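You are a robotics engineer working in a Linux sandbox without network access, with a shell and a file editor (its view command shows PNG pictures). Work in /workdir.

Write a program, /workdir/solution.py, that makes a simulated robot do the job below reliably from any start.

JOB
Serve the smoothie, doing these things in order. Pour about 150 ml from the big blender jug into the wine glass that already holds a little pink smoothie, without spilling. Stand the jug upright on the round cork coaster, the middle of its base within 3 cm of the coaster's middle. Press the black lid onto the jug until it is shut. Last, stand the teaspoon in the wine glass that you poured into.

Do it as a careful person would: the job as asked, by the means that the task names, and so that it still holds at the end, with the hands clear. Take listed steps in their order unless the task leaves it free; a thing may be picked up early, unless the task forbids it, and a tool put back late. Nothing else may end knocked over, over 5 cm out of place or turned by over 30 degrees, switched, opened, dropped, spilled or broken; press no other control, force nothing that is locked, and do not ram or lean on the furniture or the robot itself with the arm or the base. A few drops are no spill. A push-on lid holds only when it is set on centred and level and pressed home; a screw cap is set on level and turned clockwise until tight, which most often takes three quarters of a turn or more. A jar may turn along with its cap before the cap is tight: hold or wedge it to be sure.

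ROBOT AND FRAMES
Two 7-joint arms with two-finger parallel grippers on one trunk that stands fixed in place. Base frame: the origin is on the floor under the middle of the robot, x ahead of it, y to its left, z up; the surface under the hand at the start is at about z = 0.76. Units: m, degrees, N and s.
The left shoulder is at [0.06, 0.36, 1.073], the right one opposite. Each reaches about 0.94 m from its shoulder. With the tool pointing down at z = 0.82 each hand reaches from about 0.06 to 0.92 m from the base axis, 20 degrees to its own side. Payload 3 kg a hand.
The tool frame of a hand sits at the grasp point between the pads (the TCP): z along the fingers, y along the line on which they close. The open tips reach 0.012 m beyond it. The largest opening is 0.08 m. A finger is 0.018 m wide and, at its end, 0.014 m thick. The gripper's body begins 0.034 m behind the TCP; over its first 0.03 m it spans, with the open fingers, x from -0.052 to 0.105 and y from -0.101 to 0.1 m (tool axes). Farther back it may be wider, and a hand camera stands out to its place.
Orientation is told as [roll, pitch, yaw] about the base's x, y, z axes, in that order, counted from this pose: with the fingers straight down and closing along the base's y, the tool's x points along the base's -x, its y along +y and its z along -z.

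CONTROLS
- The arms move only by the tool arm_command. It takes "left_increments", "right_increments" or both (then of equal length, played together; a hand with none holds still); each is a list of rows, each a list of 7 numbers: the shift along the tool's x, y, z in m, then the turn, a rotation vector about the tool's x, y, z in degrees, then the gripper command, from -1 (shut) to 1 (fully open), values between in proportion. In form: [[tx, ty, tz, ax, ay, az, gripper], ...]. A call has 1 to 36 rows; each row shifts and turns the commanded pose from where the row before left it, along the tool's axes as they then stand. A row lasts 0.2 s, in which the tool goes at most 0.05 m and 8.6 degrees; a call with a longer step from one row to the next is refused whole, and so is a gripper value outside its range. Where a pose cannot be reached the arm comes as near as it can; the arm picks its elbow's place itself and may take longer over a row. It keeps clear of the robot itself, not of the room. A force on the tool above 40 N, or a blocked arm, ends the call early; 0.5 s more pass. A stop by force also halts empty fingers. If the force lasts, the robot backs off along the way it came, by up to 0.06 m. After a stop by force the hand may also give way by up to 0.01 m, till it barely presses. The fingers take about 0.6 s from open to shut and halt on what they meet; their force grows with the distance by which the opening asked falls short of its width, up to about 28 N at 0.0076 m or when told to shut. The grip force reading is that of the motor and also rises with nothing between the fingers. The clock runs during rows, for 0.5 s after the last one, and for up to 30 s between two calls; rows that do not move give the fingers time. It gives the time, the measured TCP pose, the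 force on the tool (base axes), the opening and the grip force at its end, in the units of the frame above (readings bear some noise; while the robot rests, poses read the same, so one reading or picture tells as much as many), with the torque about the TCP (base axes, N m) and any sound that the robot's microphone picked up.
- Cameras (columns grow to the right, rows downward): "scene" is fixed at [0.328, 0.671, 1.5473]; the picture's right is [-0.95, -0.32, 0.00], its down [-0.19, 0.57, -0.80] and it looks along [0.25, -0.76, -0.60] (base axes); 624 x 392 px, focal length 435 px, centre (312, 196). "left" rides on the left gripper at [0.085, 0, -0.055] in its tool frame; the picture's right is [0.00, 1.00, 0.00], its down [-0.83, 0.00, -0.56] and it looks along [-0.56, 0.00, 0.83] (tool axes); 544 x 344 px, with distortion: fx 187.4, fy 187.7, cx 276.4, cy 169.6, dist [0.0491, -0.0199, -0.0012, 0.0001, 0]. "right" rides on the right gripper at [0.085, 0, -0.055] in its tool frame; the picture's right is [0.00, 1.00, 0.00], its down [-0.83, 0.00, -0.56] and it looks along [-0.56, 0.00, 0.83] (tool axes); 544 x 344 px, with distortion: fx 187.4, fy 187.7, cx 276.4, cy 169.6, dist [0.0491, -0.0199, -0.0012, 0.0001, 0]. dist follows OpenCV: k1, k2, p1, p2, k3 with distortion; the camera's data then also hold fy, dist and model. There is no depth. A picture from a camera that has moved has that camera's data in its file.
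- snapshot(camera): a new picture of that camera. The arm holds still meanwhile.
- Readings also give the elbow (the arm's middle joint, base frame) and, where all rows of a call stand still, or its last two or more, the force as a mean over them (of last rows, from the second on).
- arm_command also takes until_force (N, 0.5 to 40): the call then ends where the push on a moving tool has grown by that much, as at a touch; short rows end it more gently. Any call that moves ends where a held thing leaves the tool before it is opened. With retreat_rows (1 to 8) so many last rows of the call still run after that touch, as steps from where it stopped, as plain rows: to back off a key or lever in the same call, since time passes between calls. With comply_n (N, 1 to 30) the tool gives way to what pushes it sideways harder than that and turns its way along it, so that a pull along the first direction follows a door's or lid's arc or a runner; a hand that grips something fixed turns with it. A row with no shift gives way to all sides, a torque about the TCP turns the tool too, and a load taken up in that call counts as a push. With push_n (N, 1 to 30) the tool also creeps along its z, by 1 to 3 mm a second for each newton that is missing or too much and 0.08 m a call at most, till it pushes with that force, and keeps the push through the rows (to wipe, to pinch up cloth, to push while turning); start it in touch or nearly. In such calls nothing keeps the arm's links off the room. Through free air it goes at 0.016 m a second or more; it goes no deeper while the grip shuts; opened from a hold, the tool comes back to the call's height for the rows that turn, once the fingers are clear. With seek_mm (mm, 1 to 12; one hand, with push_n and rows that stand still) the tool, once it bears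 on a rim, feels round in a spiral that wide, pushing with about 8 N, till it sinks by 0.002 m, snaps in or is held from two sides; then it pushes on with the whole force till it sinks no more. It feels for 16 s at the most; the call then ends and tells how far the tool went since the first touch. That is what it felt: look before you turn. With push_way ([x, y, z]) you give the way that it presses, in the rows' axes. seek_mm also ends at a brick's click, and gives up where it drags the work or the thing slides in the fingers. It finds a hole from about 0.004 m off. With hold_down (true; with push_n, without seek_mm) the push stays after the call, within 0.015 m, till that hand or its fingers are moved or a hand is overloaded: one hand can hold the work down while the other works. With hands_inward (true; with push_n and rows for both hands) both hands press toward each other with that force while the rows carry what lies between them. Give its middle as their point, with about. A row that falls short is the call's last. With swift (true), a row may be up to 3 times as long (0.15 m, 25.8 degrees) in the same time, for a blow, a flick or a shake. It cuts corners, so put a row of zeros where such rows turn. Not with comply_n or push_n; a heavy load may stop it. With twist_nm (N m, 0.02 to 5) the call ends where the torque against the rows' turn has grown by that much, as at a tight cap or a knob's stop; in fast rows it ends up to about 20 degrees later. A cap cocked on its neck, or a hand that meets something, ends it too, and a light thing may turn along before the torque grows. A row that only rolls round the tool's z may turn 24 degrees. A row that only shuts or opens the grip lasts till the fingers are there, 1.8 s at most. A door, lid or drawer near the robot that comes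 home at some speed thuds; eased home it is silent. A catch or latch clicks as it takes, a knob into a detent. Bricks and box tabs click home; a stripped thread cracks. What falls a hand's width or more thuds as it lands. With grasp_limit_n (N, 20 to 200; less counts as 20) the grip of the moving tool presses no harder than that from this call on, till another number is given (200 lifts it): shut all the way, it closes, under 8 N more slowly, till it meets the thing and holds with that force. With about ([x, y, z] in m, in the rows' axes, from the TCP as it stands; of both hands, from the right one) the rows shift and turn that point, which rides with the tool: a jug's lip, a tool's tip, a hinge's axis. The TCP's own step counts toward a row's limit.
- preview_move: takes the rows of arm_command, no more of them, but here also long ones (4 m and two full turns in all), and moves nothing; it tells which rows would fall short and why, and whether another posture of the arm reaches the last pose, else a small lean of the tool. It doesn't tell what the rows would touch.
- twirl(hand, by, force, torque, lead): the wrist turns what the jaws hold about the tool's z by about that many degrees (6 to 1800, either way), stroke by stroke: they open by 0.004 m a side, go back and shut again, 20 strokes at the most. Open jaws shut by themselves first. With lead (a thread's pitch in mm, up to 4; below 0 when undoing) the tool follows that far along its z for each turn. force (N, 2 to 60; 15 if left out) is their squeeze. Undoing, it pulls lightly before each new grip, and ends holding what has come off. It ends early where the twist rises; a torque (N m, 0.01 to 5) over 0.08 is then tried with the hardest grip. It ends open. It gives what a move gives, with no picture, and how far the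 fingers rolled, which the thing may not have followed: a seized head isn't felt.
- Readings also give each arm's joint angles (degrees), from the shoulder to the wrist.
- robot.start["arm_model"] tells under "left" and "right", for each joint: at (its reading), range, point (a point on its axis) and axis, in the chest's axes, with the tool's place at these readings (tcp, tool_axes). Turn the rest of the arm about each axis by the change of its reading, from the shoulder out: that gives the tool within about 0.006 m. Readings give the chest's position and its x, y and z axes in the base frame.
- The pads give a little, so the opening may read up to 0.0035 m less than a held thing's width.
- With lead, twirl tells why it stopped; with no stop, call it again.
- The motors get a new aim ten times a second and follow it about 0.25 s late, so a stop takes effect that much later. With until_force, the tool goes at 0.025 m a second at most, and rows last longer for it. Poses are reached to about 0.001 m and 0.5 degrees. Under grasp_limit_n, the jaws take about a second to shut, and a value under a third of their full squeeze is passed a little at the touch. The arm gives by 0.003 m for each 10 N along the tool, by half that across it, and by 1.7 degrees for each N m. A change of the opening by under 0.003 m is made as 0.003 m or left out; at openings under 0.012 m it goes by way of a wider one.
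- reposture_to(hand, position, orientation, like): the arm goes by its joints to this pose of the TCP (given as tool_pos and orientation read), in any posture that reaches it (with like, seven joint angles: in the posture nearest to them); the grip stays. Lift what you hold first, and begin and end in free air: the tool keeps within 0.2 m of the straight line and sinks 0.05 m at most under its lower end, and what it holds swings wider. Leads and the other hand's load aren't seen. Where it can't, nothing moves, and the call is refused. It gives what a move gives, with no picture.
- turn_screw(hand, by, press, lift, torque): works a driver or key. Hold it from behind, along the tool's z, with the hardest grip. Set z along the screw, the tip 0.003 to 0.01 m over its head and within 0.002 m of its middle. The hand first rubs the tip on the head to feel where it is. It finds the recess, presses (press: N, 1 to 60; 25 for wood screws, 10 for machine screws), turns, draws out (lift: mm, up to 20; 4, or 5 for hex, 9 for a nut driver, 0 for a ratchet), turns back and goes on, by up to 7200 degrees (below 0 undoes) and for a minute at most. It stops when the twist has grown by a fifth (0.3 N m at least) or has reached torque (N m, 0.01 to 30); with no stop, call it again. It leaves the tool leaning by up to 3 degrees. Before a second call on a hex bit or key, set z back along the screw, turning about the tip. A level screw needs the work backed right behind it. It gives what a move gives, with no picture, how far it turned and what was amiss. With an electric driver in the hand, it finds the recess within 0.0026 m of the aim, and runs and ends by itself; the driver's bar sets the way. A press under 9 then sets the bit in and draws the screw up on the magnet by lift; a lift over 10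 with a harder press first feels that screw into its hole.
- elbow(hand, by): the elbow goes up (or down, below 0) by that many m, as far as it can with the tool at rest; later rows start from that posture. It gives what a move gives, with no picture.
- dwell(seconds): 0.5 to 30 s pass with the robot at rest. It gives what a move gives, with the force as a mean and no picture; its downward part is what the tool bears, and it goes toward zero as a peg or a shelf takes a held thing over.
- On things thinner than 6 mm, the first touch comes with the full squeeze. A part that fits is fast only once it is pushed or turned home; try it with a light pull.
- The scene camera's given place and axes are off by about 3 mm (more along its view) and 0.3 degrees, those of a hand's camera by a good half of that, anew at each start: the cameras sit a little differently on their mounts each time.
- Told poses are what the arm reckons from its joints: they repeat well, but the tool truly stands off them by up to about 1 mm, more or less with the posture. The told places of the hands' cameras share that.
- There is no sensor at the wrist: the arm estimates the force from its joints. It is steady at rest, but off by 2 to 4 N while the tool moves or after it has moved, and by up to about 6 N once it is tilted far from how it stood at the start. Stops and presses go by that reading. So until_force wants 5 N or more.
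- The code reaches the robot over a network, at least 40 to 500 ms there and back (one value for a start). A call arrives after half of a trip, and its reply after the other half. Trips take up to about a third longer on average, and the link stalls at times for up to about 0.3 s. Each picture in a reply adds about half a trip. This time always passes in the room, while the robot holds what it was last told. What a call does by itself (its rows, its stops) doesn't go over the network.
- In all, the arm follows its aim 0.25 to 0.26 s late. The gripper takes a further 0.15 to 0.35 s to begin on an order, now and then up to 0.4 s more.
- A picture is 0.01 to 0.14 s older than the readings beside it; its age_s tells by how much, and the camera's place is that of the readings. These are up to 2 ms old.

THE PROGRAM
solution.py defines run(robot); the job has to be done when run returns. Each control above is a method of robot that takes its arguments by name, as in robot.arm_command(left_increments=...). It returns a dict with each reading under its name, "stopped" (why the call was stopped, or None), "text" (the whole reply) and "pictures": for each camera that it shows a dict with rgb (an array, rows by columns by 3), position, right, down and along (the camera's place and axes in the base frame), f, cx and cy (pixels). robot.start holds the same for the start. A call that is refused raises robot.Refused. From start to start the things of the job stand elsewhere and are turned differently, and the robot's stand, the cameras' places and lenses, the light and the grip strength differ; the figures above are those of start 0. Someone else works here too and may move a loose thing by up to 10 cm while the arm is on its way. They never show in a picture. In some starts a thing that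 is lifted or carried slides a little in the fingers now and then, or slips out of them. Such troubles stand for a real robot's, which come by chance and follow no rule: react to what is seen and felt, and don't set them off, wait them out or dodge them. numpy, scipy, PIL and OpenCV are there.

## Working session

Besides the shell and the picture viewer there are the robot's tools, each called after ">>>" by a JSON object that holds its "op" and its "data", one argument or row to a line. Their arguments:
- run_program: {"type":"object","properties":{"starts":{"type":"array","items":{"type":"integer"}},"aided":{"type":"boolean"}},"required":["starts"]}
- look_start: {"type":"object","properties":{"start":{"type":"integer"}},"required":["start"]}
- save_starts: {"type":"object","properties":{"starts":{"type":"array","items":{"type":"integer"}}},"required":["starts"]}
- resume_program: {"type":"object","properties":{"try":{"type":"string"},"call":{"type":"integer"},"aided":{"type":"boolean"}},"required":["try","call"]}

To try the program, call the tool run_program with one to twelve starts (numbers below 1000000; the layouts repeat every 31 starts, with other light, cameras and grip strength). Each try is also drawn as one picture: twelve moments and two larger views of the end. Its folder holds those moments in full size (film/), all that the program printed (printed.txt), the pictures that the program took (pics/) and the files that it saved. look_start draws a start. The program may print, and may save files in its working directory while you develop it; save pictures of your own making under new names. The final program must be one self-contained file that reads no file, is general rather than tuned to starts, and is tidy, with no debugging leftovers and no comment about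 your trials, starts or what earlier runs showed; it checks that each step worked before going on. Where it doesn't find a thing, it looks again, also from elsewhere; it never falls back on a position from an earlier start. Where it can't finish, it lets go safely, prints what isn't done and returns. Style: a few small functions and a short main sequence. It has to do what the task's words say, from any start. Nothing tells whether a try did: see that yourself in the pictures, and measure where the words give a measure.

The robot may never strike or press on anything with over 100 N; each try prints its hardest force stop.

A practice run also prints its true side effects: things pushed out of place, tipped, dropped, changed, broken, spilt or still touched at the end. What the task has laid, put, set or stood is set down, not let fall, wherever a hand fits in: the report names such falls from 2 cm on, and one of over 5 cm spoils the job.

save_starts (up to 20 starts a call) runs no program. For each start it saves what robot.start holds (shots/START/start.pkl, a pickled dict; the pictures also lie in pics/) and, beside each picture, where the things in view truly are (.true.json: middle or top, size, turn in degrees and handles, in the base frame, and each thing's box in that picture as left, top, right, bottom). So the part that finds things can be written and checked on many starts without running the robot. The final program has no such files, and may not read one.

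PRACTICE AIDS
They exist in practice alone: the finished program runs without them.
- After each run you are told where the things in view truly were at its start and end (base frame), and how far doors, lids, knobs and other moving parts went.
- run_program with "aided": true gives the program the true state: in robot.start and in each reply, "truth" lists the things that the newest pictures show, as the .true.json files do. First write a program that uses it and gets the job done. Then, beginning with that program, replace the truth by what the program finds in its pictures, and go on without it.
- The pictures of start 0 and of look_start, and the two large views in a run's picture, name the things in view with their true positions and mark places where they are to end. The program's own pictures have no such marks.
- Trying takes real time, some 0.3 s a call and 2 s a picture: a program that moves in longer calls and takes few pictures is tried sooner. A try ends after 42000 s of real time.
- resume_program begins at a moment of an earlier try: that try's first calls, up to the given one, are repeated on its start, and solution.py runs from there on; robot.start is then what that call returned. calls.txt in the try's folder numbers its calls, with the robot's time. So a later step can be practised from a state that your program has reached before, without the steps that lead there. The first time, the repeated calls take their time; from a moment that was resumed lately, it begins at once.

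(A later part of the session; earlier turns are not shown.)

View /workdir/v/a.png

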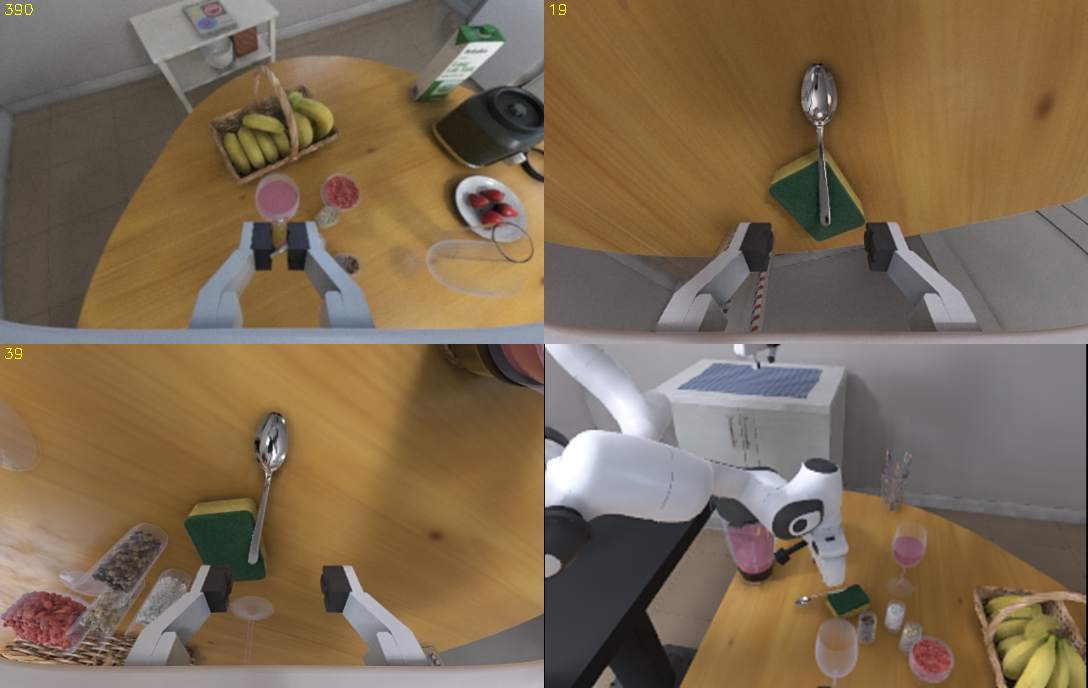

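```bash
cd /workdir && ls && ls src && wc -l src/* && cat src/40_steps.py
```

```text
__pycache__
dev
final.sh
mk.sh
pics
runs
shots
solution.py
src
start0
v
00_head.py
10_view.py
20_arm.py
30_round.py
35_jug.py
40_steps.py
  106 src/00_head.py
  105 src/10_view.py
  189 src/20_arm.py
  116 src/30_round.py
  124 src/35_jug.py
  679 src/40_steps.py
 1319 total


# ---------------------------------------------------------------- looking around

# x, y, z and heading for the left hand, and mirrored for the right: all out of the other arm's way
LOOKOUTS = [(0.34, 0.38, 1.32, -10), (0.62, 0.42, 1.25, -70), (0.3, 0.5, 1.2, -40), (0.5, 0.55, 1.3, -50)]


class Job:
    """The arms, and what is known so far."""

    def __init__(self, robot):
        self.arms = self.left, self.right = Arm(robot, "left"), Arm(robot, "right")
        self.jug = self.glass = self.coaster = self.lid = None  # where they last stood on the table
        self.glassware = []  # the places of the other clear glasses
        self.stand = None  # where the jug has room to tip
        self.leeway = 1.0  # how much of the range of handy headings is used: less after each trouble
        self.aloft = False  # whether the left hand has the jug
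        self.level, self.wanted = A_LITTLE, None  # the height of the smoothie in the glass, and the ml to be in it

    @property
    def held(self):
        return self.left.pose @ self.left.hold

    @property
    def slid(self):
        """Whether the jug has slid so far through the fingers that it can't be poured from."""
        return self.left.hold.inverse().at[2] > 0.158 or not self.left.holding

    def see_held_jug(self):
        """Measure how the jug now hangs in the left hand; gives the right hand's view."""
        views = [self.left.look(), self.right.look()]
        self.left.hold = self.left.pose.inverse() @ follow_jug(views, self.left.pose, self.held)
        print("      held tilt %.1f tcp" % self.held.tilt, (self.left.hold.inverse().at * 1000).round())  # DEBUG
        return views[1]

    def without_jug(self, views):
        for view in views:
            view.hide((self.held if self.aloft else self.jug).place(rings([0.055, 0.075], [0.0, 0.225])))
        return views

    def find_glass(self, views):
        """Find the glass, with the jug masked, which is just as pink."""
        glass = find_glass(self.without_jug(views), self.level)
        self.glass = glass or self.glass
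        return glass

    def track_coaster(self, view):
        """Note where the coaster is, if this view shows it near where it was."""
        coaster = find_coaster(self.without_jug([view]))
        if coaster and apart(coaster.at, self.coaster.at) < 0.12:
            self.coaster = coaster

    def jug_in_place(self, *arms):
        """The jug's pose as these hands see it; None if it isn't where it was."""
        jug = believed(*fit_jug([arm.look() for arm in arms], self.jug), 0.4 / len(arms))
        return jug if jug and apart(jug.at, self.jug.at) < 0.012 else None

    def come_beside_jug(self, arm, goal):
        """Go to a low pose, with the elbow out if the wrist's wide inner side would else come near the jug."""
        wide_side = goal.at + 0.12 * toward(arm.bearing(goal.at) + 136 * arm.sign)
        arm.come(goal, splay=60 if apart(wide_side, self.jug.at) < 0.17 else 0)

    def jug_posts(self):
        return [(self.jug.at, 0.075), (self.jug.at - 0.11 * self.jug.axes[:, 0], 0.027)]

    def glass_posts(self):
        return [(at, 0.038) for at in (self.glass.at, *self.glassware)]

    def posts(self):
        """The tall things that a hand has to keep clear of, as places and radii."""
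        return self.jug_posts() + self.glass_posts()


def locate(arm, finder, name):
    """Find a thing with this hand's camera: from where it is, else from other places."""
    thing = finder([arm.look()])
    for x, y, z, heading in LOOKOUTS:
        if thing is None:
            arm.come(down([x, -arm.sign * y, z], -arm.sign * heading))
            thing = finder([arm.look()])
    if thing is None:
        raise Failed(f"the {name} was not found")
    return thing


def close_in(arm, finder, name, approach, thing=None):
    """Approach a thing and look again, till it is still as it was last seen."""
    thing = thing or locate(arm, finder, name)
    for _ in range(7):
        approach(thing)
        there, before, thing = arm.pose, thing, locate(arm, finder, name)
        distance, angle = before.gap(thing)
        if distance < 0.015 and angle < 10:
            if apart(there.at, arm.pose.at) > 0.01:
                approach(thing)
            return thing
    raise Failed(f"the {name} was never seen twice in one place")


def seek(job, finder, name, views):
    """Find a thing in one of these views, else from the left hand's lookouts, else from the right hand's."""
    with suppress(Failed):
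        return next(filter(None, (finder([view]) for view in views)), None) or locate(job.left, finder, name)
    return locate(job.right, finder, name)


def survey(job):
    """Look down on the table, to find the jug, the glass and the coaster, and to learn where there is room."""
    def coaster_in(views):
        return find_coaster(job.without_jug(views))

    left, right = job.arms
    right.look()
    right.park()
    right.look()
    job.jug = find_jug(right.overviews[-2:], job.jug) or locate(right, find_jug, "jug")
    views = []
    for spot in ([0.48, 0.14, 1.3], [0.67, 0.1, 1.21]):
        left.come(down(spot, -10))
        views.append(left.look())
    job.glassware = find_glassware(right.overviews[:2], seek(job, job.find_glass, "glass", views[::-1]))
    job.coaster = close_in(left, coaster_in, "coaster", lambda coaster: left.come(left.aloft(down(coaster.at), 1.2)),
                           seek(job, coaster_in, "coaster", views))


# ---------------------------------------------------------------- handling the jug

def side_grip(roll, skew, short):
    return Pose([-0.119, -short, 0.145], turn(-skew * UP) @ turn(-roll * Y) @ np.c_[UP, X, Y])


# Grips on the handle, in the jug's frame. The jug is too heavy to stay upright in a plain PINCH, which
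# holds it only when tipped, near its balance; rolled fingers JAM the handle and carry it nearly upright.
TOP_GRIP, PINCH, JAM = down([-0.1, 0, 0.2]), side_grip(5, 19, 0.001), side_grip(40, 16, 0.004)
LIP = np.array([0.069, 0, 0.225])
BALANCE = 55  # the tilt at which the pinched jug leaves the table
CARRY, SKIM = 0.995, 0.782  # heights of the jug's foot on its way, tipped and upright
BODY = rings([0.047, 0.055, 0.06, 0.065, 0.069, 0.074], [0, 0.04, 0.09, 0.135, 0.18, 0.225])[::2]
SPACE = np.moveaxis(np.mgrid[0.25:1.0:0.01, -0.45:0.42:0.01, TABLE:TABLE + 0.27:0.01], 0, -1)


def handy(left, place, share=0.0):
    """A heading for the spout that suits the left arm at this place; shares of -1 and 1 are its limits."""
    reach = left.reach(place)
    middle = left.bearing(place) + np.interp(reach, [0.4, 0.6, 0.8], [25, -8, -35])
    most = np.interp(place[..., 0], [0.46, 0.6], [4, 18])  # beyond this the wrist meets the right shoulder
    return middle + np.minimum(share * np.interp(reach, [0.63, 0.8], [25, 8]), most)


def toe(lean):
    """The point of the jug's foot that is lowest at this lean."""
    return 0.047 * unit(np.cross(lean + 0.01 * Y, UP))


def leaning(stand, lean):
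    """The jug's pose when it is tipped over its toe from a standing pose."""
    axes = stand.axes @ turn(lean)
    return Pose(stand.at + (stand.axes - axes) @ toe(lean), axes)


def hanging(job, stand):
    """The held jug's pose at a standing pose, but leaning as it hangs, short of pouring."""
    return leaning(stand, job.held.lean * BALANCE / max(BALANCE, job.held.tilt))


def room_map(job, ignored):
    """A function that tells how far sets of points keep from all on the table, but for the ignored posts.

    Whatever hides the bare wood in every view counts as a thing; clear and flat things are added.
    """
    def within(posts, margin):
        return np.any([apart(SPACE, at) < radius + margin for at, radius in posts], 0)

    coaster = within([(job.coaster.at, 0.05)], 0.005)
    hidden = ~(np.any([view.bare(SPACE) for arm in job.arms for view in arm.overviews], 0)
               | within(ignored, 0.018) | coaster)
    taken = binary_opening(hidden, np.ones((2, 2, 5))) | within(job.glass_posts(), 0.003)
    taken[..., 0] |= (hidden | coaster)[..., 0]
    room = distance_transform_edt(~taken, 0.01)
    corner = SPACE[0, 0, 0]
    return lambda at: map_coordinates(room, np.moveaxis(at - corner, -1, 0) / 0.01, order=1, mode="nearest").min(-1)


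def tipping_place(job, link):
    """A standing pose where the jug has room to tip, with a short and free way along the table to `link`."""
    places = np.r_[[job.jug.at], np.mgrid[0.44:0.68:0.02, -0.16:0.2:0.02, TABLE:TABLE:1j].reshape(3, -1).T]
    places = places[places[:, 0] > 0.43]
    places, shares = np.repeat(places, 9, 0), np.tile(np.linspace(-1, 1, 9) * job.leeway, len(places))
    stands, room = Pose(places, turn(handy(job.left, places, shares)[:, None] * UP)), room_map(job, job.jug_posts())
    tipping = np.vstack([leaning(standing(np.zeros(3), 0), tilt * Y).place(BODY) for tilt in (0, 20, 40, BALANCE)])
    stops = [places + part * (link - places) + (SKIM - TABLE) * UP for part in (0.25, 0.5, 0.75)]
    sweep, way = room(stands.place(tipping)), np.min([room(BODY + stop[:, None]) for stop in stops], 0)
    effort = 0.004 * shares ** 2 + 0.04 * apart(places, link)
    best = np.argmax(np.minimum(sweep, 0.035) + np.minimum(way, 0.015) - effort)
    print("PLACE", places[best], shares[best], sweep[best].round(3), way[best].round(3), link.round(2))  # DEBUG
    return Pose(stands.at[best], stands.axes[best])


def over_handle(right, jug):
    grip = jug @ TOP_GRIP
    return down(grip.at + 0.1 * UP, right.can_head(jug.heading, grip.at))


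def inspect_jug(job):
    """Find the standing jug's exact pose from close above."""
    def approach(jug):
        job.jug = jug
        right.come(over_handle(right, jug))

    left, right = job.arms
    left.park()
    job.jug = close_in(right, lambda views: find_jug(views, job.jug), "jug", approach, job.jug)


def turn_jug(job):
    """Turn the jug where it stands, by the top of its handle, till the left hand can take it."""
    left, right = job.arms
    for _ in range(5):
        inspect_jug(job)
        jug, wanted = job.jug, handy(left, job.jug.at)
        if handy(left, jug.at, -job.leeway) - 7 < jug.heading < handy(left, jug.at, job.leeway) + 7:
            return
        hover = over_handle(right, jug)
        wanted = right.can_head(wanted, (standing(jug.at, wanted) @ TOP_GRIP).at)
        right.jaws(0.066)
        right.come(hover)
        if not right.feel(hover + -0.1 * UP, 8):
            right.jaws(0)
            if right.width > 0.012:
                headings = np.linspace(right.can_head(jug.heading, hover.at), wanted, 36)
                right.go(*[standing(jug.at, heading) @ TOP_GRIP for heading in headings])
                job.jug = standing(jug.at, wanted)
        right.let_go(0.066)
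    raise Failed("the jug could not be turned")


def grasp_jug(job, grip, put_back):
    """Shut the left hand on the handle of the standing jug."""
    left, right = job.arms
    for _ in range(4):
        turn_jug(job)
        right.park(job.jug.at)
        left.jaws(0.06)
        left.come((job.jug @ grip).backed(0.07))
        if job.jug_in_place(left, right):
            left.go((job.jug @ grip).backed(0.05))
            if not left.feel(job.jug @ grip, 10):
                with suppress(Failed):
                    return left.take(job.jug, (0.015, 0.05), lambda: put_back(job))
            left.let_go()
    raise Failed("the jug's handle could not be grasped")


def carry_over(job, stand):
    """Raise the jug, and take it to high above a standing pose."""
    job.right.park(stand.at)
    above = hanging(job, Pose(at_height(stand.at, CARRY), stand.axes))
    job.left.carry(job.held + max(0.0, above.at[2] - job.held.at[2]) * UP, above, pace=0.6)


def lower_over(job, stand, height):
    job.see_held_jug()
    job.left.carry(hanging(job, stand + height * UP), pace=0.5)


def set_down(job, stand):
    """Lower the jug till its toe touches, right it there, where the table bears it, and let go."""
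    left = job.left
    if job.held.at[2] > TABLE + 0.18:
        lower_over(job, stand, 0.1)
    lower_over(job, stand, 0.015)
    if left.feel(left.pose + -0.06 * UP, 7):
        lean = job.held.lean
        gap = job.held.place(toe(lean)[None])[0, 2] - stand.at[2]
        print("DOWN lean", lean.round(), "gap %.4f" % gap)  # DEBUG
        shares = np.linspace(1, 0, int(job.held.tilt / 5) + 2)[1:]
        left.carry(*[leaning(stand + share * gap * UP, share * lean) for share in shares], pace=0.5)
    job.jug, job.aloft = stand, False
    left.let_go()


def put_down(job):
    """Stand the tipped jug where it has room to be righted, near the coaster."""
    job.right.park(job.held.at)
    job.see_held_jug()
    job.stand = tipping_place(job, job.coaster.at)
    carry_over(job, job.stand)
    set_down(job, job.stand)


def set_down_here(job):
    """Stand the jammed jug where it is, or where it stood if that is close: the grip pulls it aside."""
    near = apart(job.held.at, job.jug.at) < 0.04
    set_down(job, job.jug if near else standing(at_height(job.held.at, TABLE), job.held.heading))


def skim(job, goal):
    """Carry the jammed jug to the standing pose that `goal` gives, so low that it can't fall far.

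    If it sags in the fingers it is set down short of there. Tells whether it arrived.
    """
    left, right = job.arms
    spot = np.array([0.64 if job.jug.at[0] < goal().at[0] else 0.42, -0.33, 1.19])  # to see past the jug
    right.come(down(spot, heading_of(goal().at - spot), 15))
    job.aloft = True
    left.go(left.pose + 0.025 * UP, pace=0.15)
    for _ in range(12):
        job.track_coaster(job.see_held_jug())
        stand, held = goal(), job.held
        way, skew = at_height(stand.at, SKIM) - held.at, wrapped(stand.heading - held.heading)
        if held.tilt > 18 or not left.holding:
            break
        if apart(stand.at, held.at) < 0.012 and abs(skew) < 8:
            set_down(job, stand)
            return True
        if held.place(toe(held.lean)[None])[0, 2] < SKIM - 0.009:
            left.carry(standing(at_height(held.at, SKIM), held.heading), pace=0.3)
        else:
            share = min(1.0, 0.08 / np.linalg.norm(way))
            further = standing(at_height(held.at + share * way, SKIM), held.heading + share * skew)
            left.feel(further @ left.hold.inverse(), 7)
    set_down_here(job)
    return False


def pick_up_tipped(job):
    """Move the jug to where it has room, tip it over its toe till it hangs in balance, and lift it."""
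    def has_room():
        distance, angle = job.jug.gap(job.stand)
        return distance < 0.015 and angle < 7

    left = job.left
    turn_jug(job)
    job.stand = job.stand or tipping_place(job, job.jug.at)
    for _ in range(7):
        if not has_room():
            grasp_jug(job, JAM, set_down_here)
            if not skim(job, lambda: job.stand):
                continue
        grasp_jug(job, PINCH, put_down)
        if not has_room():
            left.let_go()
            continue
        job.aloft = True
        left.carry(*[leaning(job.jug, tilt * Y) for tilt in np.linspace(0, BALANCE, 13)[1:]], pace=0.5)
        carry_over(job, job.jug)
        job.see_held_jug()
        if not job.slid:
            return
        put_down(job)
    raise Failed("the jug did not stay in the fingers")


def stand_jug(job):
    """Right the jug on the bare table, as that would drag the coaster, and carry it there upright."""
    def on_coaster():
        return standing(job.coaster.at, handy(job.left, job.coaster.at))

    if job.aloft:
        put_down(job)
    for _ in range(5):
        grasp_jug(job, JAM, set_down_here)
        if skim(job, on_coaster):
            job.track_coaster(job.right.look())
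            inspect_jug(job)
            job.track_coaster(job.right.look())
            print("JUG OFF COASTER", job.jug.at - job.coaster.at)  # DEBUG
            if apart(job.jug.at, job.coaster.at) < 0.02:
                return
    raise Failed("the jug would not stand on the coaster")


# ---------------------------------------------------------------- pouring

SERVING = 150  # ml
# The lip holds the smoothie back, and then lets it go in a gush that only tipping back cuts off.
GUSH = 40  # ml a second
DASH = 7  # degrees of tipping back


def spouting(glass, heading, tilt):
    """The jug's pose with its lip just over the glass."""
    axes = standing(glass.at, heading, tilt).axes
    lip = glass.at - 0.012 * toward(heading) + (0.222 + 0.001 * max(0.0, 70 - tilt)) * UP
    return Pose(lip - axes @ LIP, axes)


def pouring_heading(left, glass):
    return left.bearing(glass.at) + np.interp(left.reach(glass.at), [0.87, 0.96], [-14, -28])


def dash(left, shift, further, seconds):
    """Shift the jug, tip it about its lip, wait, and tip it back to `further` degrees beyond where it was."""
    steps = [0] + [(DASH + further) / 4] * 4 + [0] * round(seconds / 0.2) + [-DASH / 2] * 2 + [0] * 2
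    rows = np.c_[np.zeros((len(steps), 3)), np.outer(steps, left.hold.axes[:, 1])]
    rows[0, :3] = shift @ left.pose.axes
    return left.command(rows, about=left.hold.place(LIP[None])[0].tolist())


def pour_dashes(job, heading):
    """Pour in dashes, each a little steeper and too short to overshoot, while the glass is there and the grip holds."""
    for _ in range(24):
        if not (seen := measure_glass(job.see_held_jug(), job.glass, job.level)):
            return
        job.glass, job.level = seen
        job.wanted = job.wanted or millilitres(job.level) + SERVING
        missing, aim = job.wanted - millilitres(job.level), spouting(job.glass, heading, job.held.tilt)
        miss = (aim.place(LIP[None]) - job.held.place(LIP[None]))[0]
        print("POUR tilt %.1f missing %.0f miss" % (job.held.tilt, missing), (miss * 1000).round())  # DEBUG
        if missing < 10 or job.slid or job.held.tilt > 90:
            return
        if np.linalg.norm(miss) > 0.018:
            job.left.carry(aim, pace=0.3)
        elif dash(job.left, 0.7 * miss, np.clip(missing / 25, 2, 4), np.clip(missing / GUSH - 0.5, 0, 2))["stopped"]:
            return


def pour(job):
    def approach(glass):
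        heading = pouring_heading(left, glass)
        right.park(glass.at)
        left.carry(spouting(glass, heading, 58) + 0.11 * UP, pace=0.6)
        right.come(right.watching(glass.at, heading - 62, 0.21, 1.09, 50))

    left, right = job.arms
    survey(job)
    for _ in range(5):
        if not job.aloft:
            pick_up_tipped(job)
        heading = pouring_heading(left, close_in(right, job.find_glass, "glass", approach, job.glass))
        for height in (0.04, 0.0):
            job.see_held_jug()
            left.carry(spouting(job.glass, heading, 60) + height * UP, pace=0.5)
        pour_dashes(job, heading)
        left.carry(spouting(job.glass, heading, 60), spouting(job.glass, heading, 58) + 0.02 * UP, pace=0.5)
        if job.wanted and millilitres(job.level) > job.wanted - 20:
            return
        if job.slid:
            put_down(job)
    raise Failed("too little came out of the jug")


# ---------------------------------------------------------------- the lid

KNOB = 0.035  # height of the grip on the knob over the lid's foot
ON_RIM = 0.223  # the lid's height over the jug's foot when it is caught on the rim
PROBES = np.r_[np.zeros((1, 3)), 0.003 * ROUND[::6], 0.006 * ROUND[::3]]


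def take_lid(job):
    def approach(lid):
        left.rise(1.06)
        job.come_beside_jug(left, left.roomiest(lid.at + 0.13 * UP, 0, 90, job.posts())[0])

    left = job.left
    left.park()
    left.jaws(0.08)
    job.lid = close_in(left, find_lid, "lid", approach)
    grip = Pose(job.lid.at + KNOB * UP, left.pose.axes)
    left.go(grip + 0.08 * UP)
    left.ease(grip)
    left.take(job.lid, (0.034, 0.044), lambda: left.lay_down(grip))


def press_lid(left, seat):
    """Lower the lid toward this pose, and press it if it sinks in; tells whether it snapped shut."""
    left.rise(seat.at[2] + KNOB + 0.012)
    left.carry(seat + 0.01 * UP)
    left.heard = ""
    left.feel((seat + -0.02 * UP) @ left.hold.inverse(), 8)
    if not left.holding:
        raise Failed("the lid left the fingers")
    sunk = seat.at[2] - (left.pose @ left.hold).at[2]
    if sunk > 0.003:
        left.command([np.zeros(6)] * 15, push_n=30)
    print("LID sunk %.4f" % sunk, ((left.pose @ left.hold).at - seat.at).round(4), left.heard)  # DEBUG
    return "snap" in left.heard


def sight_rim(job):
    """The jug's exact pose, seen from where the lid goes on; if it has left the coaster, it is put back."""
    left, right = job.arms
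    for _ in range(2):
        left.park()
        right.come(right.watching(job.jug.at, -100, 0.24, 1.14, 25))
        left.come(down(job.jug.at + 0.33 * UP))
        if jug := job.jug_in_place(left, right):
            return jug
        stand_jug(job)
    raise Failed("the jug does not stay on the coaster")


def shut_jug(job):
    """Hold the lid over the jug, and try it at and around the middle till it snaps shut."""
    left, right = job.arms
    middle = sight_rim(job).at
    middle = middle - 0.0015 * toward(left.bearing(middle))  # the arm gives way outward as it presses
    take_lid(job)
    left.come(standing(middle + (ON_RIM + 0.04) * UP, 0) @ left.hold.inverse())
    if not job.jug_in_place(right):
        raise Failed("the jug has been moved")
    left.hold = left.pose.inverse() @ adjust([left.look()], LID, job.held, left.pose, [0.005, 0, 0, 0, 0, 0])[0]
    print("LID hold", left.hold.at.round(4))  # DEBUG
    if not any(press_lid(left, standing(middle + probe + ON_RIM * UP, 0)) for probe in PROBES):
        raise Failed("the lid did not snap shut")
    left.let_go(0.08)
    left.park()


# ---------------------------------------------------------------- the spoon

HANDOVER = down([0.52, 0, 1.15], 80, 50)
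SPOON_END = np.array([-0.053, 0, 0.011])  # where the left hand takes over, in the right hand's frame
SPOON_REACH = 0.128  # from there to the tip of the bowl
LEAN = 10  # degrees off the upright at which the spoon goes into the glass
REACH = 0.72  # from the shoulder, within which a hand works well on the table


def spoon_grip(arm, spoon, posts):
    """A grip in line with the spoon if the hand has room for it, else the roomiest one; tells which it is."""
    middle = spoon.place(np.array([[0.005, 0, 0.0135]]))[0]
    grip, room = arm.roomiest(middle, spoon.heading, 3, posts)
    if room > 0.004:
        return grip, True
    grips = [arm.roomiest(middle, spoon.heading + flip, 48, posts) for flip in (0, 180)]
    return max(grips, key=lambda grip: grip[1])[0], False


def reach_spoon(job, arm, spoon):
    """Lower the open fingers round the lying spoon; gives its pose, and whether they are in line with it."""
    def approach(spoon):
        job.come_beside_jug(arm, spoon_grip(arm, spoon, job.posts())[0] + 0.1 * UP)

    arm.jaws(0.05)
    spoon = close_in(arm, find_spoon, "spoon", approach, spoon)
    grip, in_line = spoon_grip(arm, spoon, job.posts())
    print("SPOON skew", round(wrapped(grip.heading - spoon.heading)), in_line, arm.side, spoon.at.round(3))  # DEBUG
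    arm.come(grip + 0.09 * UP)
    if arm.feel(grip, 7) and arm.pose.at[2] > grip.at[2] + 0.004:
        raise Failed("the hand met something on its way to the spoon")
    return spoon, in_line


def clear_place(job, arm, spoon):
    """A close place for this hand to leave the spoon: on bare table, and with room for the right hand."""
    places = TABLE_GRID[np.maximum(arm.reach(TABLE_GRID), job.right.reach(TABLE_GRID)) < REACH]
    for_hand = np.min([apart(places, at) - radius for at, radius in job.posts()], 0)
    for_spoon = room_map(job, list(zip(spoon.place(SPOON_LINE), SPOON_RADII)))(places[:, None])
    best = np.argmax(np.minimum(for_hand, 0.14) + np.minimum(for_spoon, 0.08) - 0.1 * apart(places, spoon.at))
    print("CLEAR", places[best], for_hand[best].round(3), for_spoon[best].round(3))  # DEBUG
    return at_height(places[best], arm.pose.at[2])


def drag_spoon(job, spoon):
    """Slide and turn the spoon between loose fingers: pinched askew, it would roll and be held badly."""
    right = job.right
    place, heading = clear_place(job, right, spoon), right.pose.heading
    for opening in (0.03, 0.02, 0.013):
        right.jaws(opening)
    right.ease(down(place, heading))
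    right.ease(down(place, heading + wrapped(right.can_head(spoon.heading, place, 110) - spoon.heading)))
    right.let_go(0.05)


def take_spoon(job):
    """Pinch the lying spoon with the right hand, after moving it if it lies badly for that."""
    left, right = job.arms
    for _ in range(5):
        left.park()
        right.park()
        spoon = find_spoon([right.look()]) or seek(job, find_spoon, "spoon", [])
        arm = right if right.reach(spoon.at) < REACH + 0.03 else left
        spoon, in_line = reach_spoon(job, arm, spoon)
        grip = arm.pose
        if arm is left:
            left.take(spoon, (0.001, 0.012), lambda: left.lay_down(grip))
            left.lay_down(down(clear_place(job, left, spoon)))
        elif in_line:
            right.take(spoon, (0.0035, 0.012), lambda: right.lay_down(grip))
            return spoon
        else:
            drag_spoon(job, spoon)
    raise Failed("the hand has no room at the spoon")


def hand_over_spoon(job, spoon, tip):
    """Pass the spoon to the left hand, so that it hangs nearly upright when that hand is tipped by `tip`."""
    left, right = job.arms
    end = down(HANDOVER.place(SPOON_END[None])[0], 80, 50 - 90 - tip + LEAN)
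    right.come(HANDOVER)
    left.jaws(0.04)
    left.come(end.backed(0.06))
    left.go(end, pace=0.4)
    left.take(spoon, (0.0045, 0.014), lambda: left.lay_down(down(job.lid.at + [-0.06, 0, 0.07], 0, 50 - tip + LEAN)))
    right.let_go(0.048)
    left.go(left.pose + [0, 0.15, 0.06])
    right.park()


def stand_spoon(job):
    def dipped(glass, height):
        """The left hand's pose with the spoon's tip at this height, in line with the glass."""
        heading = left.bearing(glass.at)
        along = down(glass.at, heading, LEAN).axes[:, 2]
        return down(glass.at + height * UP - SPOON_REACH * along, heading + 180, -tip)

    def approach(glass):
        short = -(tip - 10) / 800 * toward(left.bearing(glass.at))  # so that the fingers don't hide the glass
        left.come(dipped(glass, 0.3) + short, 1.25)
        left.go(dipped(glass, 0.26) + short, pace=0.5)

    left = job.left
    tip = np.interp(left.reach(job.glass.at), [0.74, 0.95], [10, 57])
    hand_over_spoon(job, take_spoon(job), tip)
    for _ in range(3):
        glass = close_in(left, job.find_glass, "glass", approach, job.glass)
        left.go(dipped(glass, 0.22), dipped(glass, 0.125), pace=0.3)
        left.feel(dipped(glass, 0.1), 5)
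        if not left.holding:
            raise Failed("the spoon left the fingers")
        if smoothie_at(left.look(), glass, job.level):
            break
        left.go(dipped(glass, 0.26), pace=0.3)
    else:
        raise Failed("the spoon did not get into the glass")
    left.let_go(0.04)
    left.jaws(0.08)
    if not smoothie_at(left.look(), glass, job.level):
        raise Failed("the glass is not where it stood")
    left.park(glass.at)
    if any(find_spoon([arm.look()], 0.42) for arm in job.arms):
        raise Failed("the spoon lies on the table")


# ---------------------------------------------------------------- the job

STEPS = [(pour, "pouring 150 ml into the glass"), (stand_jug, "standing the jug on the coaster"),
         (shut_jug, "pressing the lid on"), (stand_spoon, "standing the spoon in the glass")]


def free_hands(job):
    """Put back what the hands still hold, and get them clear; tells whether that worked."""
    def laden(arm):
        return arm.holding or (job.aloft and arm is job.left)

    for _ in range(3):
        for arm in sorted(job.arms, key=lambda arm: (laden(arm), -arm.pose.at[2])):
            with suppress(Failed, arm.robot.Refused):
                if laden(arm):
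                    arm.put_back()
                elif arm.opening == 0 or arm.pose.at[2] < 0.95:
                    arm.let_go()
                arm.park()
        if not any(map(laden, job.arms)):
            return True
    return False


def attempt(step, job):
    for _ in range(4):
        try:
            step(job)
            return True
        except (Failed, job.left.robot.Refused) as trouble:
            print(f"Trouble: {trouble}.")
            if not free_hands(job):
                break
            job.stand, job.leeway = None, job.leeway / 2
    return False


def run(robot):
    job = Job(robot)
    for done, (step, _) in enumerate(STEPS):
        if not attempt(step, job):
            print("Not done: " + "; ".join(name for _, name in STEPS[done:]) + ".")
            return
    print("The smoothie is served.")
```

```bash
cd /workdir && cat src/00_head.py src/20_arm.py
```

```text
"""Serve the smoothie: pour 150 ml, stand the jug on the coaster, shut it, put the spoon in the glass.

The right hand turns the jug on the table, and then lends its camera while the left hand
pours. Things are found by laying outlines of their known shapes over the pictures.
"""
from contextlib import suppress

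import cv2
import numpy as np
from scipy.interpolate import CubicSpline
from scipy.ndimage import binary_opening, distance_transform_edt, map_coordinates
from scipy.spatial.transform import Rotation

TABLE = 0.76
X, Y, UP = np.eye(3)
SHOULDER = {"left": np.array([0.06, 0.36, 1.073]), "right": np.array([0.06, -0.36, 1.073])}


class Failed(Exception):
    """A step that could not be done."""


# ---------------------------------------------------------------- geometry

class Pose:
    """A place and three axes (as columns), or a stack of such."""

    def __init__(self, at, axes):
        self.at, self.axes = np.asarray(at, float), np.asarray(axes, float)

    @property
    def heading(self):
        return heading_of(self.axes[:, 1]) - 90

    @property
    def tilt(self):
        return np.degrees(np.arccos(min(1.0, self.axes[2, 2])))

    @property
    def lean(self):
        """The turn, about its own axes, by which it is off the upright."""
        return np.degrees(np.cross(self.axes[2], UP) / np.sinc(self.tilt / 180))

    def place(self, points):
        return self.at[..., None, :] + points @ self.axes.swapaxes(-1, -2)

    def __matmul__(self, other):
        return Pose(self.at + (self.axes @ other.at[..., None])[..., 0], self.axes @ other.axes)

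    def __add__(self, shift):
        return Pose(self.at + shift, self.axes)

    def inverse(self):
        return Pose(-self.at @ self.axes, self.axes.T)

    def backed(self, distance):
        return self + -distance * self.axes[:, 2]

    def gap(self, other):
        """Distance and angle to another pose."""
        turning = Rotation.from_matrix(self.axes.T @ other.axes)
        return np.linalg.norm(other.at - self.at), np.degrees(turning.magnitude())


def unit(v):
    return v / np.linalg.norm(v, axis=-1, keepdims=True)


def turn(degrees):
    """The rotation for a rotation vector."""
    return Rotation.from_rotvec(degrees, degrees=True).as_matrix()


def toward(degrees):
    """Level unit vectors with these headings."""
    a = np.radians(degrees)
    return np.stack([np.cos(a), np.sin(a), np.zeros_like(a)], -1)


def heading_of(v):
    return np.degrees(np.arctan2(v[..., 1], v[..., 0]))


def wrapped(degrees, around=0.0):
    return around + (degrees - around + 180) % 360 - 180


def at_height(point, z):
    return np.array([point[0], point[1], z])


def apart(a, b):
    """Distance between two places, seen from above."""
    return np.linalg.norm((a - b)[..., :2], axis=-1)


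def standing(at, heading, tilt=0.0):
    """The pose of a thing that points along `heading` and leans that way by `tilt`."""
    return Pose(at, turn(heading * UP) @ turn(tilt * Y))


def down(at, heading=0.0, tip=0.0):
    """The tool's pose with the fingers down, tipped by `tip` toward `heading`, where its camera looks."""
    return Pose(at, turn(heading * UP) @ turn((180 - tip) * Y))


# ---------------------------------------------------------------- arms

CLEAR = 1.18  # a height of the tool from which all on the table is out of its way
# The outline of a hand with its camera, seen along the fingers.
HALF_WIDTHS = [(-0.052, 0.03), (-0.035, 0.101), (0.035, 0.101), (0.07, 0.025), (0.105, 0.025)]
HAND = np.array([[x, y, 0] for x, half in HALF_WIDTHS for y in np.linspace(-half, half, 9)])


class Arm:
    def __init__(self, robot, side):
        self.robot, self.side = robot, side
        self.sign = 1 if side == "right" else -1  # the arms are mirror images
        self.opening = 0.08
        self.hold = self.put_back = None
        self.heard, self.overviews = "", []
        self.note(robot.start)
        self.shift = camera_shift(robot.start["pictures"][side], self.pose, self.width)

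    def note(self, reply):
        turned = Rotation.from_euler("xyz", reply[self.side + "_orientation"], degrees=True)
        self.pose = Pose(reply[self.side + "_tool_pos"], turned.as_matrix() @ turn(180 * Y))
        self.width = reply[self.side + "_gripper_width"]
        self.heard += reply.get("heard") or ""
        return reply

    @property
    def holding(self):
        return self.hold is not None and self.width > 0.001

    def command(self, rows, **options):
        grip = self.opening / 0.04 - 1
        rows = [[float(v) for v in (*row, grip)] for row in rows]
        for first in range(0, len(rows), 36):
            reply = self.note(self.robot.arm_command(**{self.side + "_increments": rows[first:first + 36]}, **options))
            if reply["stopped"]:
                break
        return reply

    def rows(self, way, pace):
        """Rows through these poses; at pace 1 a row covers up to 0.04 m and 8 degrees."""
        rows = []
        for here, there in zip([self.pose] + way, way):
            distance, angle = here.gap(there)
            count = int(max(distance / 0.04, angle / 8) / pace) + 1
            turning = Rotation.from_matrix(here.axes.T @ there.axes).as_rotvec(degrees=True) / count
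            rows += [[*(there.at - here.at) @ here.axes @ turn(k * turning) / count, *turning] for k in range(count)]
        return rows

    def unhindered(self, reply):
        if reply["stopped"]:
            raise Failed(f"the {self.side} hand was {reply['stopped']}")

    def go(self, *way, pace=1.0):
        """Move through these poses, and make sure that the last one is reached."""
        for leg in (way, way[-1:], way[-1:]):
            distance, angle = self.pose.gap(way[-1])
            if len(leg) == 1 and distance < 0.002 and angle < 0.8:
                return
            self.unhindered(self.command(self.rows(list(leg), pace)))
        distance, angle = self.pose.gap(way[-1])
        if distance > 0.015 or angle > 5:
            raise Failed(f"the {self.side} hand can't reach where it should")

    def feel(self, goal, force):
        """Move gently toward a pose; tells whether a touch ended the move."""
        return bool(self.command(self.rows([goal], 0.125), until_force=force)["stopped"])

    def ease(self, goal):
        """Move gently to a pose that should be free, and go back if it isn't."""
        start = self.pose
        if self.feel(goal, 11):
            self.go(start, pace=0.5)
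            raise Failed(f"the {self.side} hand met something on its way")

    def aloft(self, pose, z):
        """A pose raised to at least this height, and drawn in to where the arm gets up there."""
        if pose.at[2] >= z:
            return pose
        beyond = max(0.0, self.reach(pose.at) - 0.7 + 0.55 * (z - CLEAR))
        return Pose(at_height(pose.at, z) - beyond * toward(self.bearing(pose.at)), pose.axes)

    def rise(self, z=CLEAR):
        if self.pose.at[2] < z - 0.01:
            self.go(self.aloft(self.pose, z))

    def come(self, goal, z=CLEAR, splay=0):
        """Go to a pose: straight if it is near, else up, over by the joints, and down."""
        distance, angle = self.pose.gap(goal)
        if distance > 0.11 or angle > 45:
            self.rise(z)
            over = self.aloft(goal, z)
            if not self.swing(over, splay):
                middle = self.aloft(down(at_height(over.at, TABLE), self.mid_heading(over.at)), over.at[2])
                for pose in (middle, over):
                    self.swing(pose) or self.go(pose)
        if goal.at[2] < CLEAR - 0.1:
            self.ease(goal)
        self.go(goal, pace=0.7)

    def swing(self, goal, splay=0):
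        """Go to a pose by the joints; tells whether a way was found."""
        angles = Rotation.from_matrix(goal.axes @ turn(180 * Y)).as_euler("xyz", degrees=True)
        try:
            reply = self.robot.reposture_to(hand=self.side, position=goal.at.tolist(),
                                            orientation=angles.tolist(), like=self.posture(goal, splay))
        except self.robot.Refused:
            return False
        self.unhindered(self.note(reply))
        return True

    def posture(self, goal, splay):
        """Rough joint angles for a pose, with the wrist not flipped and the elbow up, or out by `splay`."""
        if goal.axes[2, 2] > -0.05 and goal.axes[2, 0] > 0:
            return [43 + self.sign * self.bearing(goal.at), 20, -17, 120, -90, 76, 10]
        roll = self.sign * (self.bearing(goal.at) - goal.heading)
        return [self.sign * self.bearing(goal.at) - splay, 0, splay, 100, 0, 90, wrapped(roll, -45)]

    def mid_heading(self, place):
        """The hand's heading over a place with the wrist in the middle of its range."""
        return self.bearing(place) + 45 * self.sign

    def can_head(self, heading, place, limit=155):
        """The heading nearest to this one that the wrist can take over a place."""
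        middle = self.mid_heading(place)
        return np.clip(wrapped(heading, middle), middle - limit, middle + limit)

    def park(self, watch=None):
        """Get out of the other arm's way, with the camera turned to a place if one is given."""
        spot = np.array([0.4, -0.48 * self.sign, 1.22])
        self.come(down(spot, 20 * self.sign) if watch is None else down(spot, heading_of(watch - spot), 12))

    def jaws(self, opening):
        self.opening = opening
        self.command([np.zeros(6)])

    def take(self, thing, widths, put_back):
        """Shut the fingers on a thing; note how it sits in them, and how to get rid of it safely."""
        self.jaws(0)
        if not widths[0] < self.width < widths[1]:
            raise Failed(f"the {self.side} hand's fingers did not shut on what they should")
        self.hold, self.put_back = self.pose.inverse() @ thing, put_back

    def carry(self, *way, pace=1.0):
        """Move the held thing through these poses."""
        self.go(*[thing @ self.hold.inverse() for thing in way], pace=pace)

    def let_go(self, opening=0.06):
        """Open the fingers and draw them back."""
        self.jaws(opening)
        self.hold = None
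        self.go(self.pose.backed(0.07), pace=0.5)

    def lay_down(self, pose):
        """Bring what is held down from above, till it touches or the tool is at this pose, and let go."""
        self.come(Pose(at_height(pose.at, CLEAR), pose.axes), CLEAR + 0.05)
        self.feel(pose, 6)
        self.let_go()

    def look(self):
        picture = self.robot.snapshot(camera=self.side)["pictures"][self.side]
        view = View(picture, self.pose.axes @ self.shift)
        view.hide_gripper(self.pose, self.width)
        if self.pose.at[2] > 1.04 and self.hold is None:
            self.overviews.append(view)
        return view

    def bearing(self, place):
        return heading_of(place - SHOULDER[self.side])

    def reach(self, place):
        return apart(place, SHOULDER[self.side])

    def watching(self, place, bearing, distance, z, tip):
        """A pose for looking at a place from this bearing, drawn in to where the arm gets."""
        spot = place + distance * toward(bearing)
        spot -= max(0.0, self.reach(spot) - 0.76 - tip / 800) * toward(self.bearing(spot))
        return down(at_height(spot, z), heading_of(place - spot), tip)

    def roomiest(self, place, heading, slack, posts):
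        """The pose over a place, within `slack` of a heading, that best clears posts (place, radius), and its room."""
        headings = self.can_head(np.arange(0.0, 360.0, 3.0), place)
        skews = abs(wrapped(headings - heading))
        hands = down(place, headings[:, None]).place(HAND)
        room = np.min([apart(hands, at).min(1) - radius for at, radius in posts], 0)
        room = np.minimum(room, 0.02) - (skews > slack)
        best = np.argmax(room - skews / 5000)
        return down(place, headings[best]), room[best]
```

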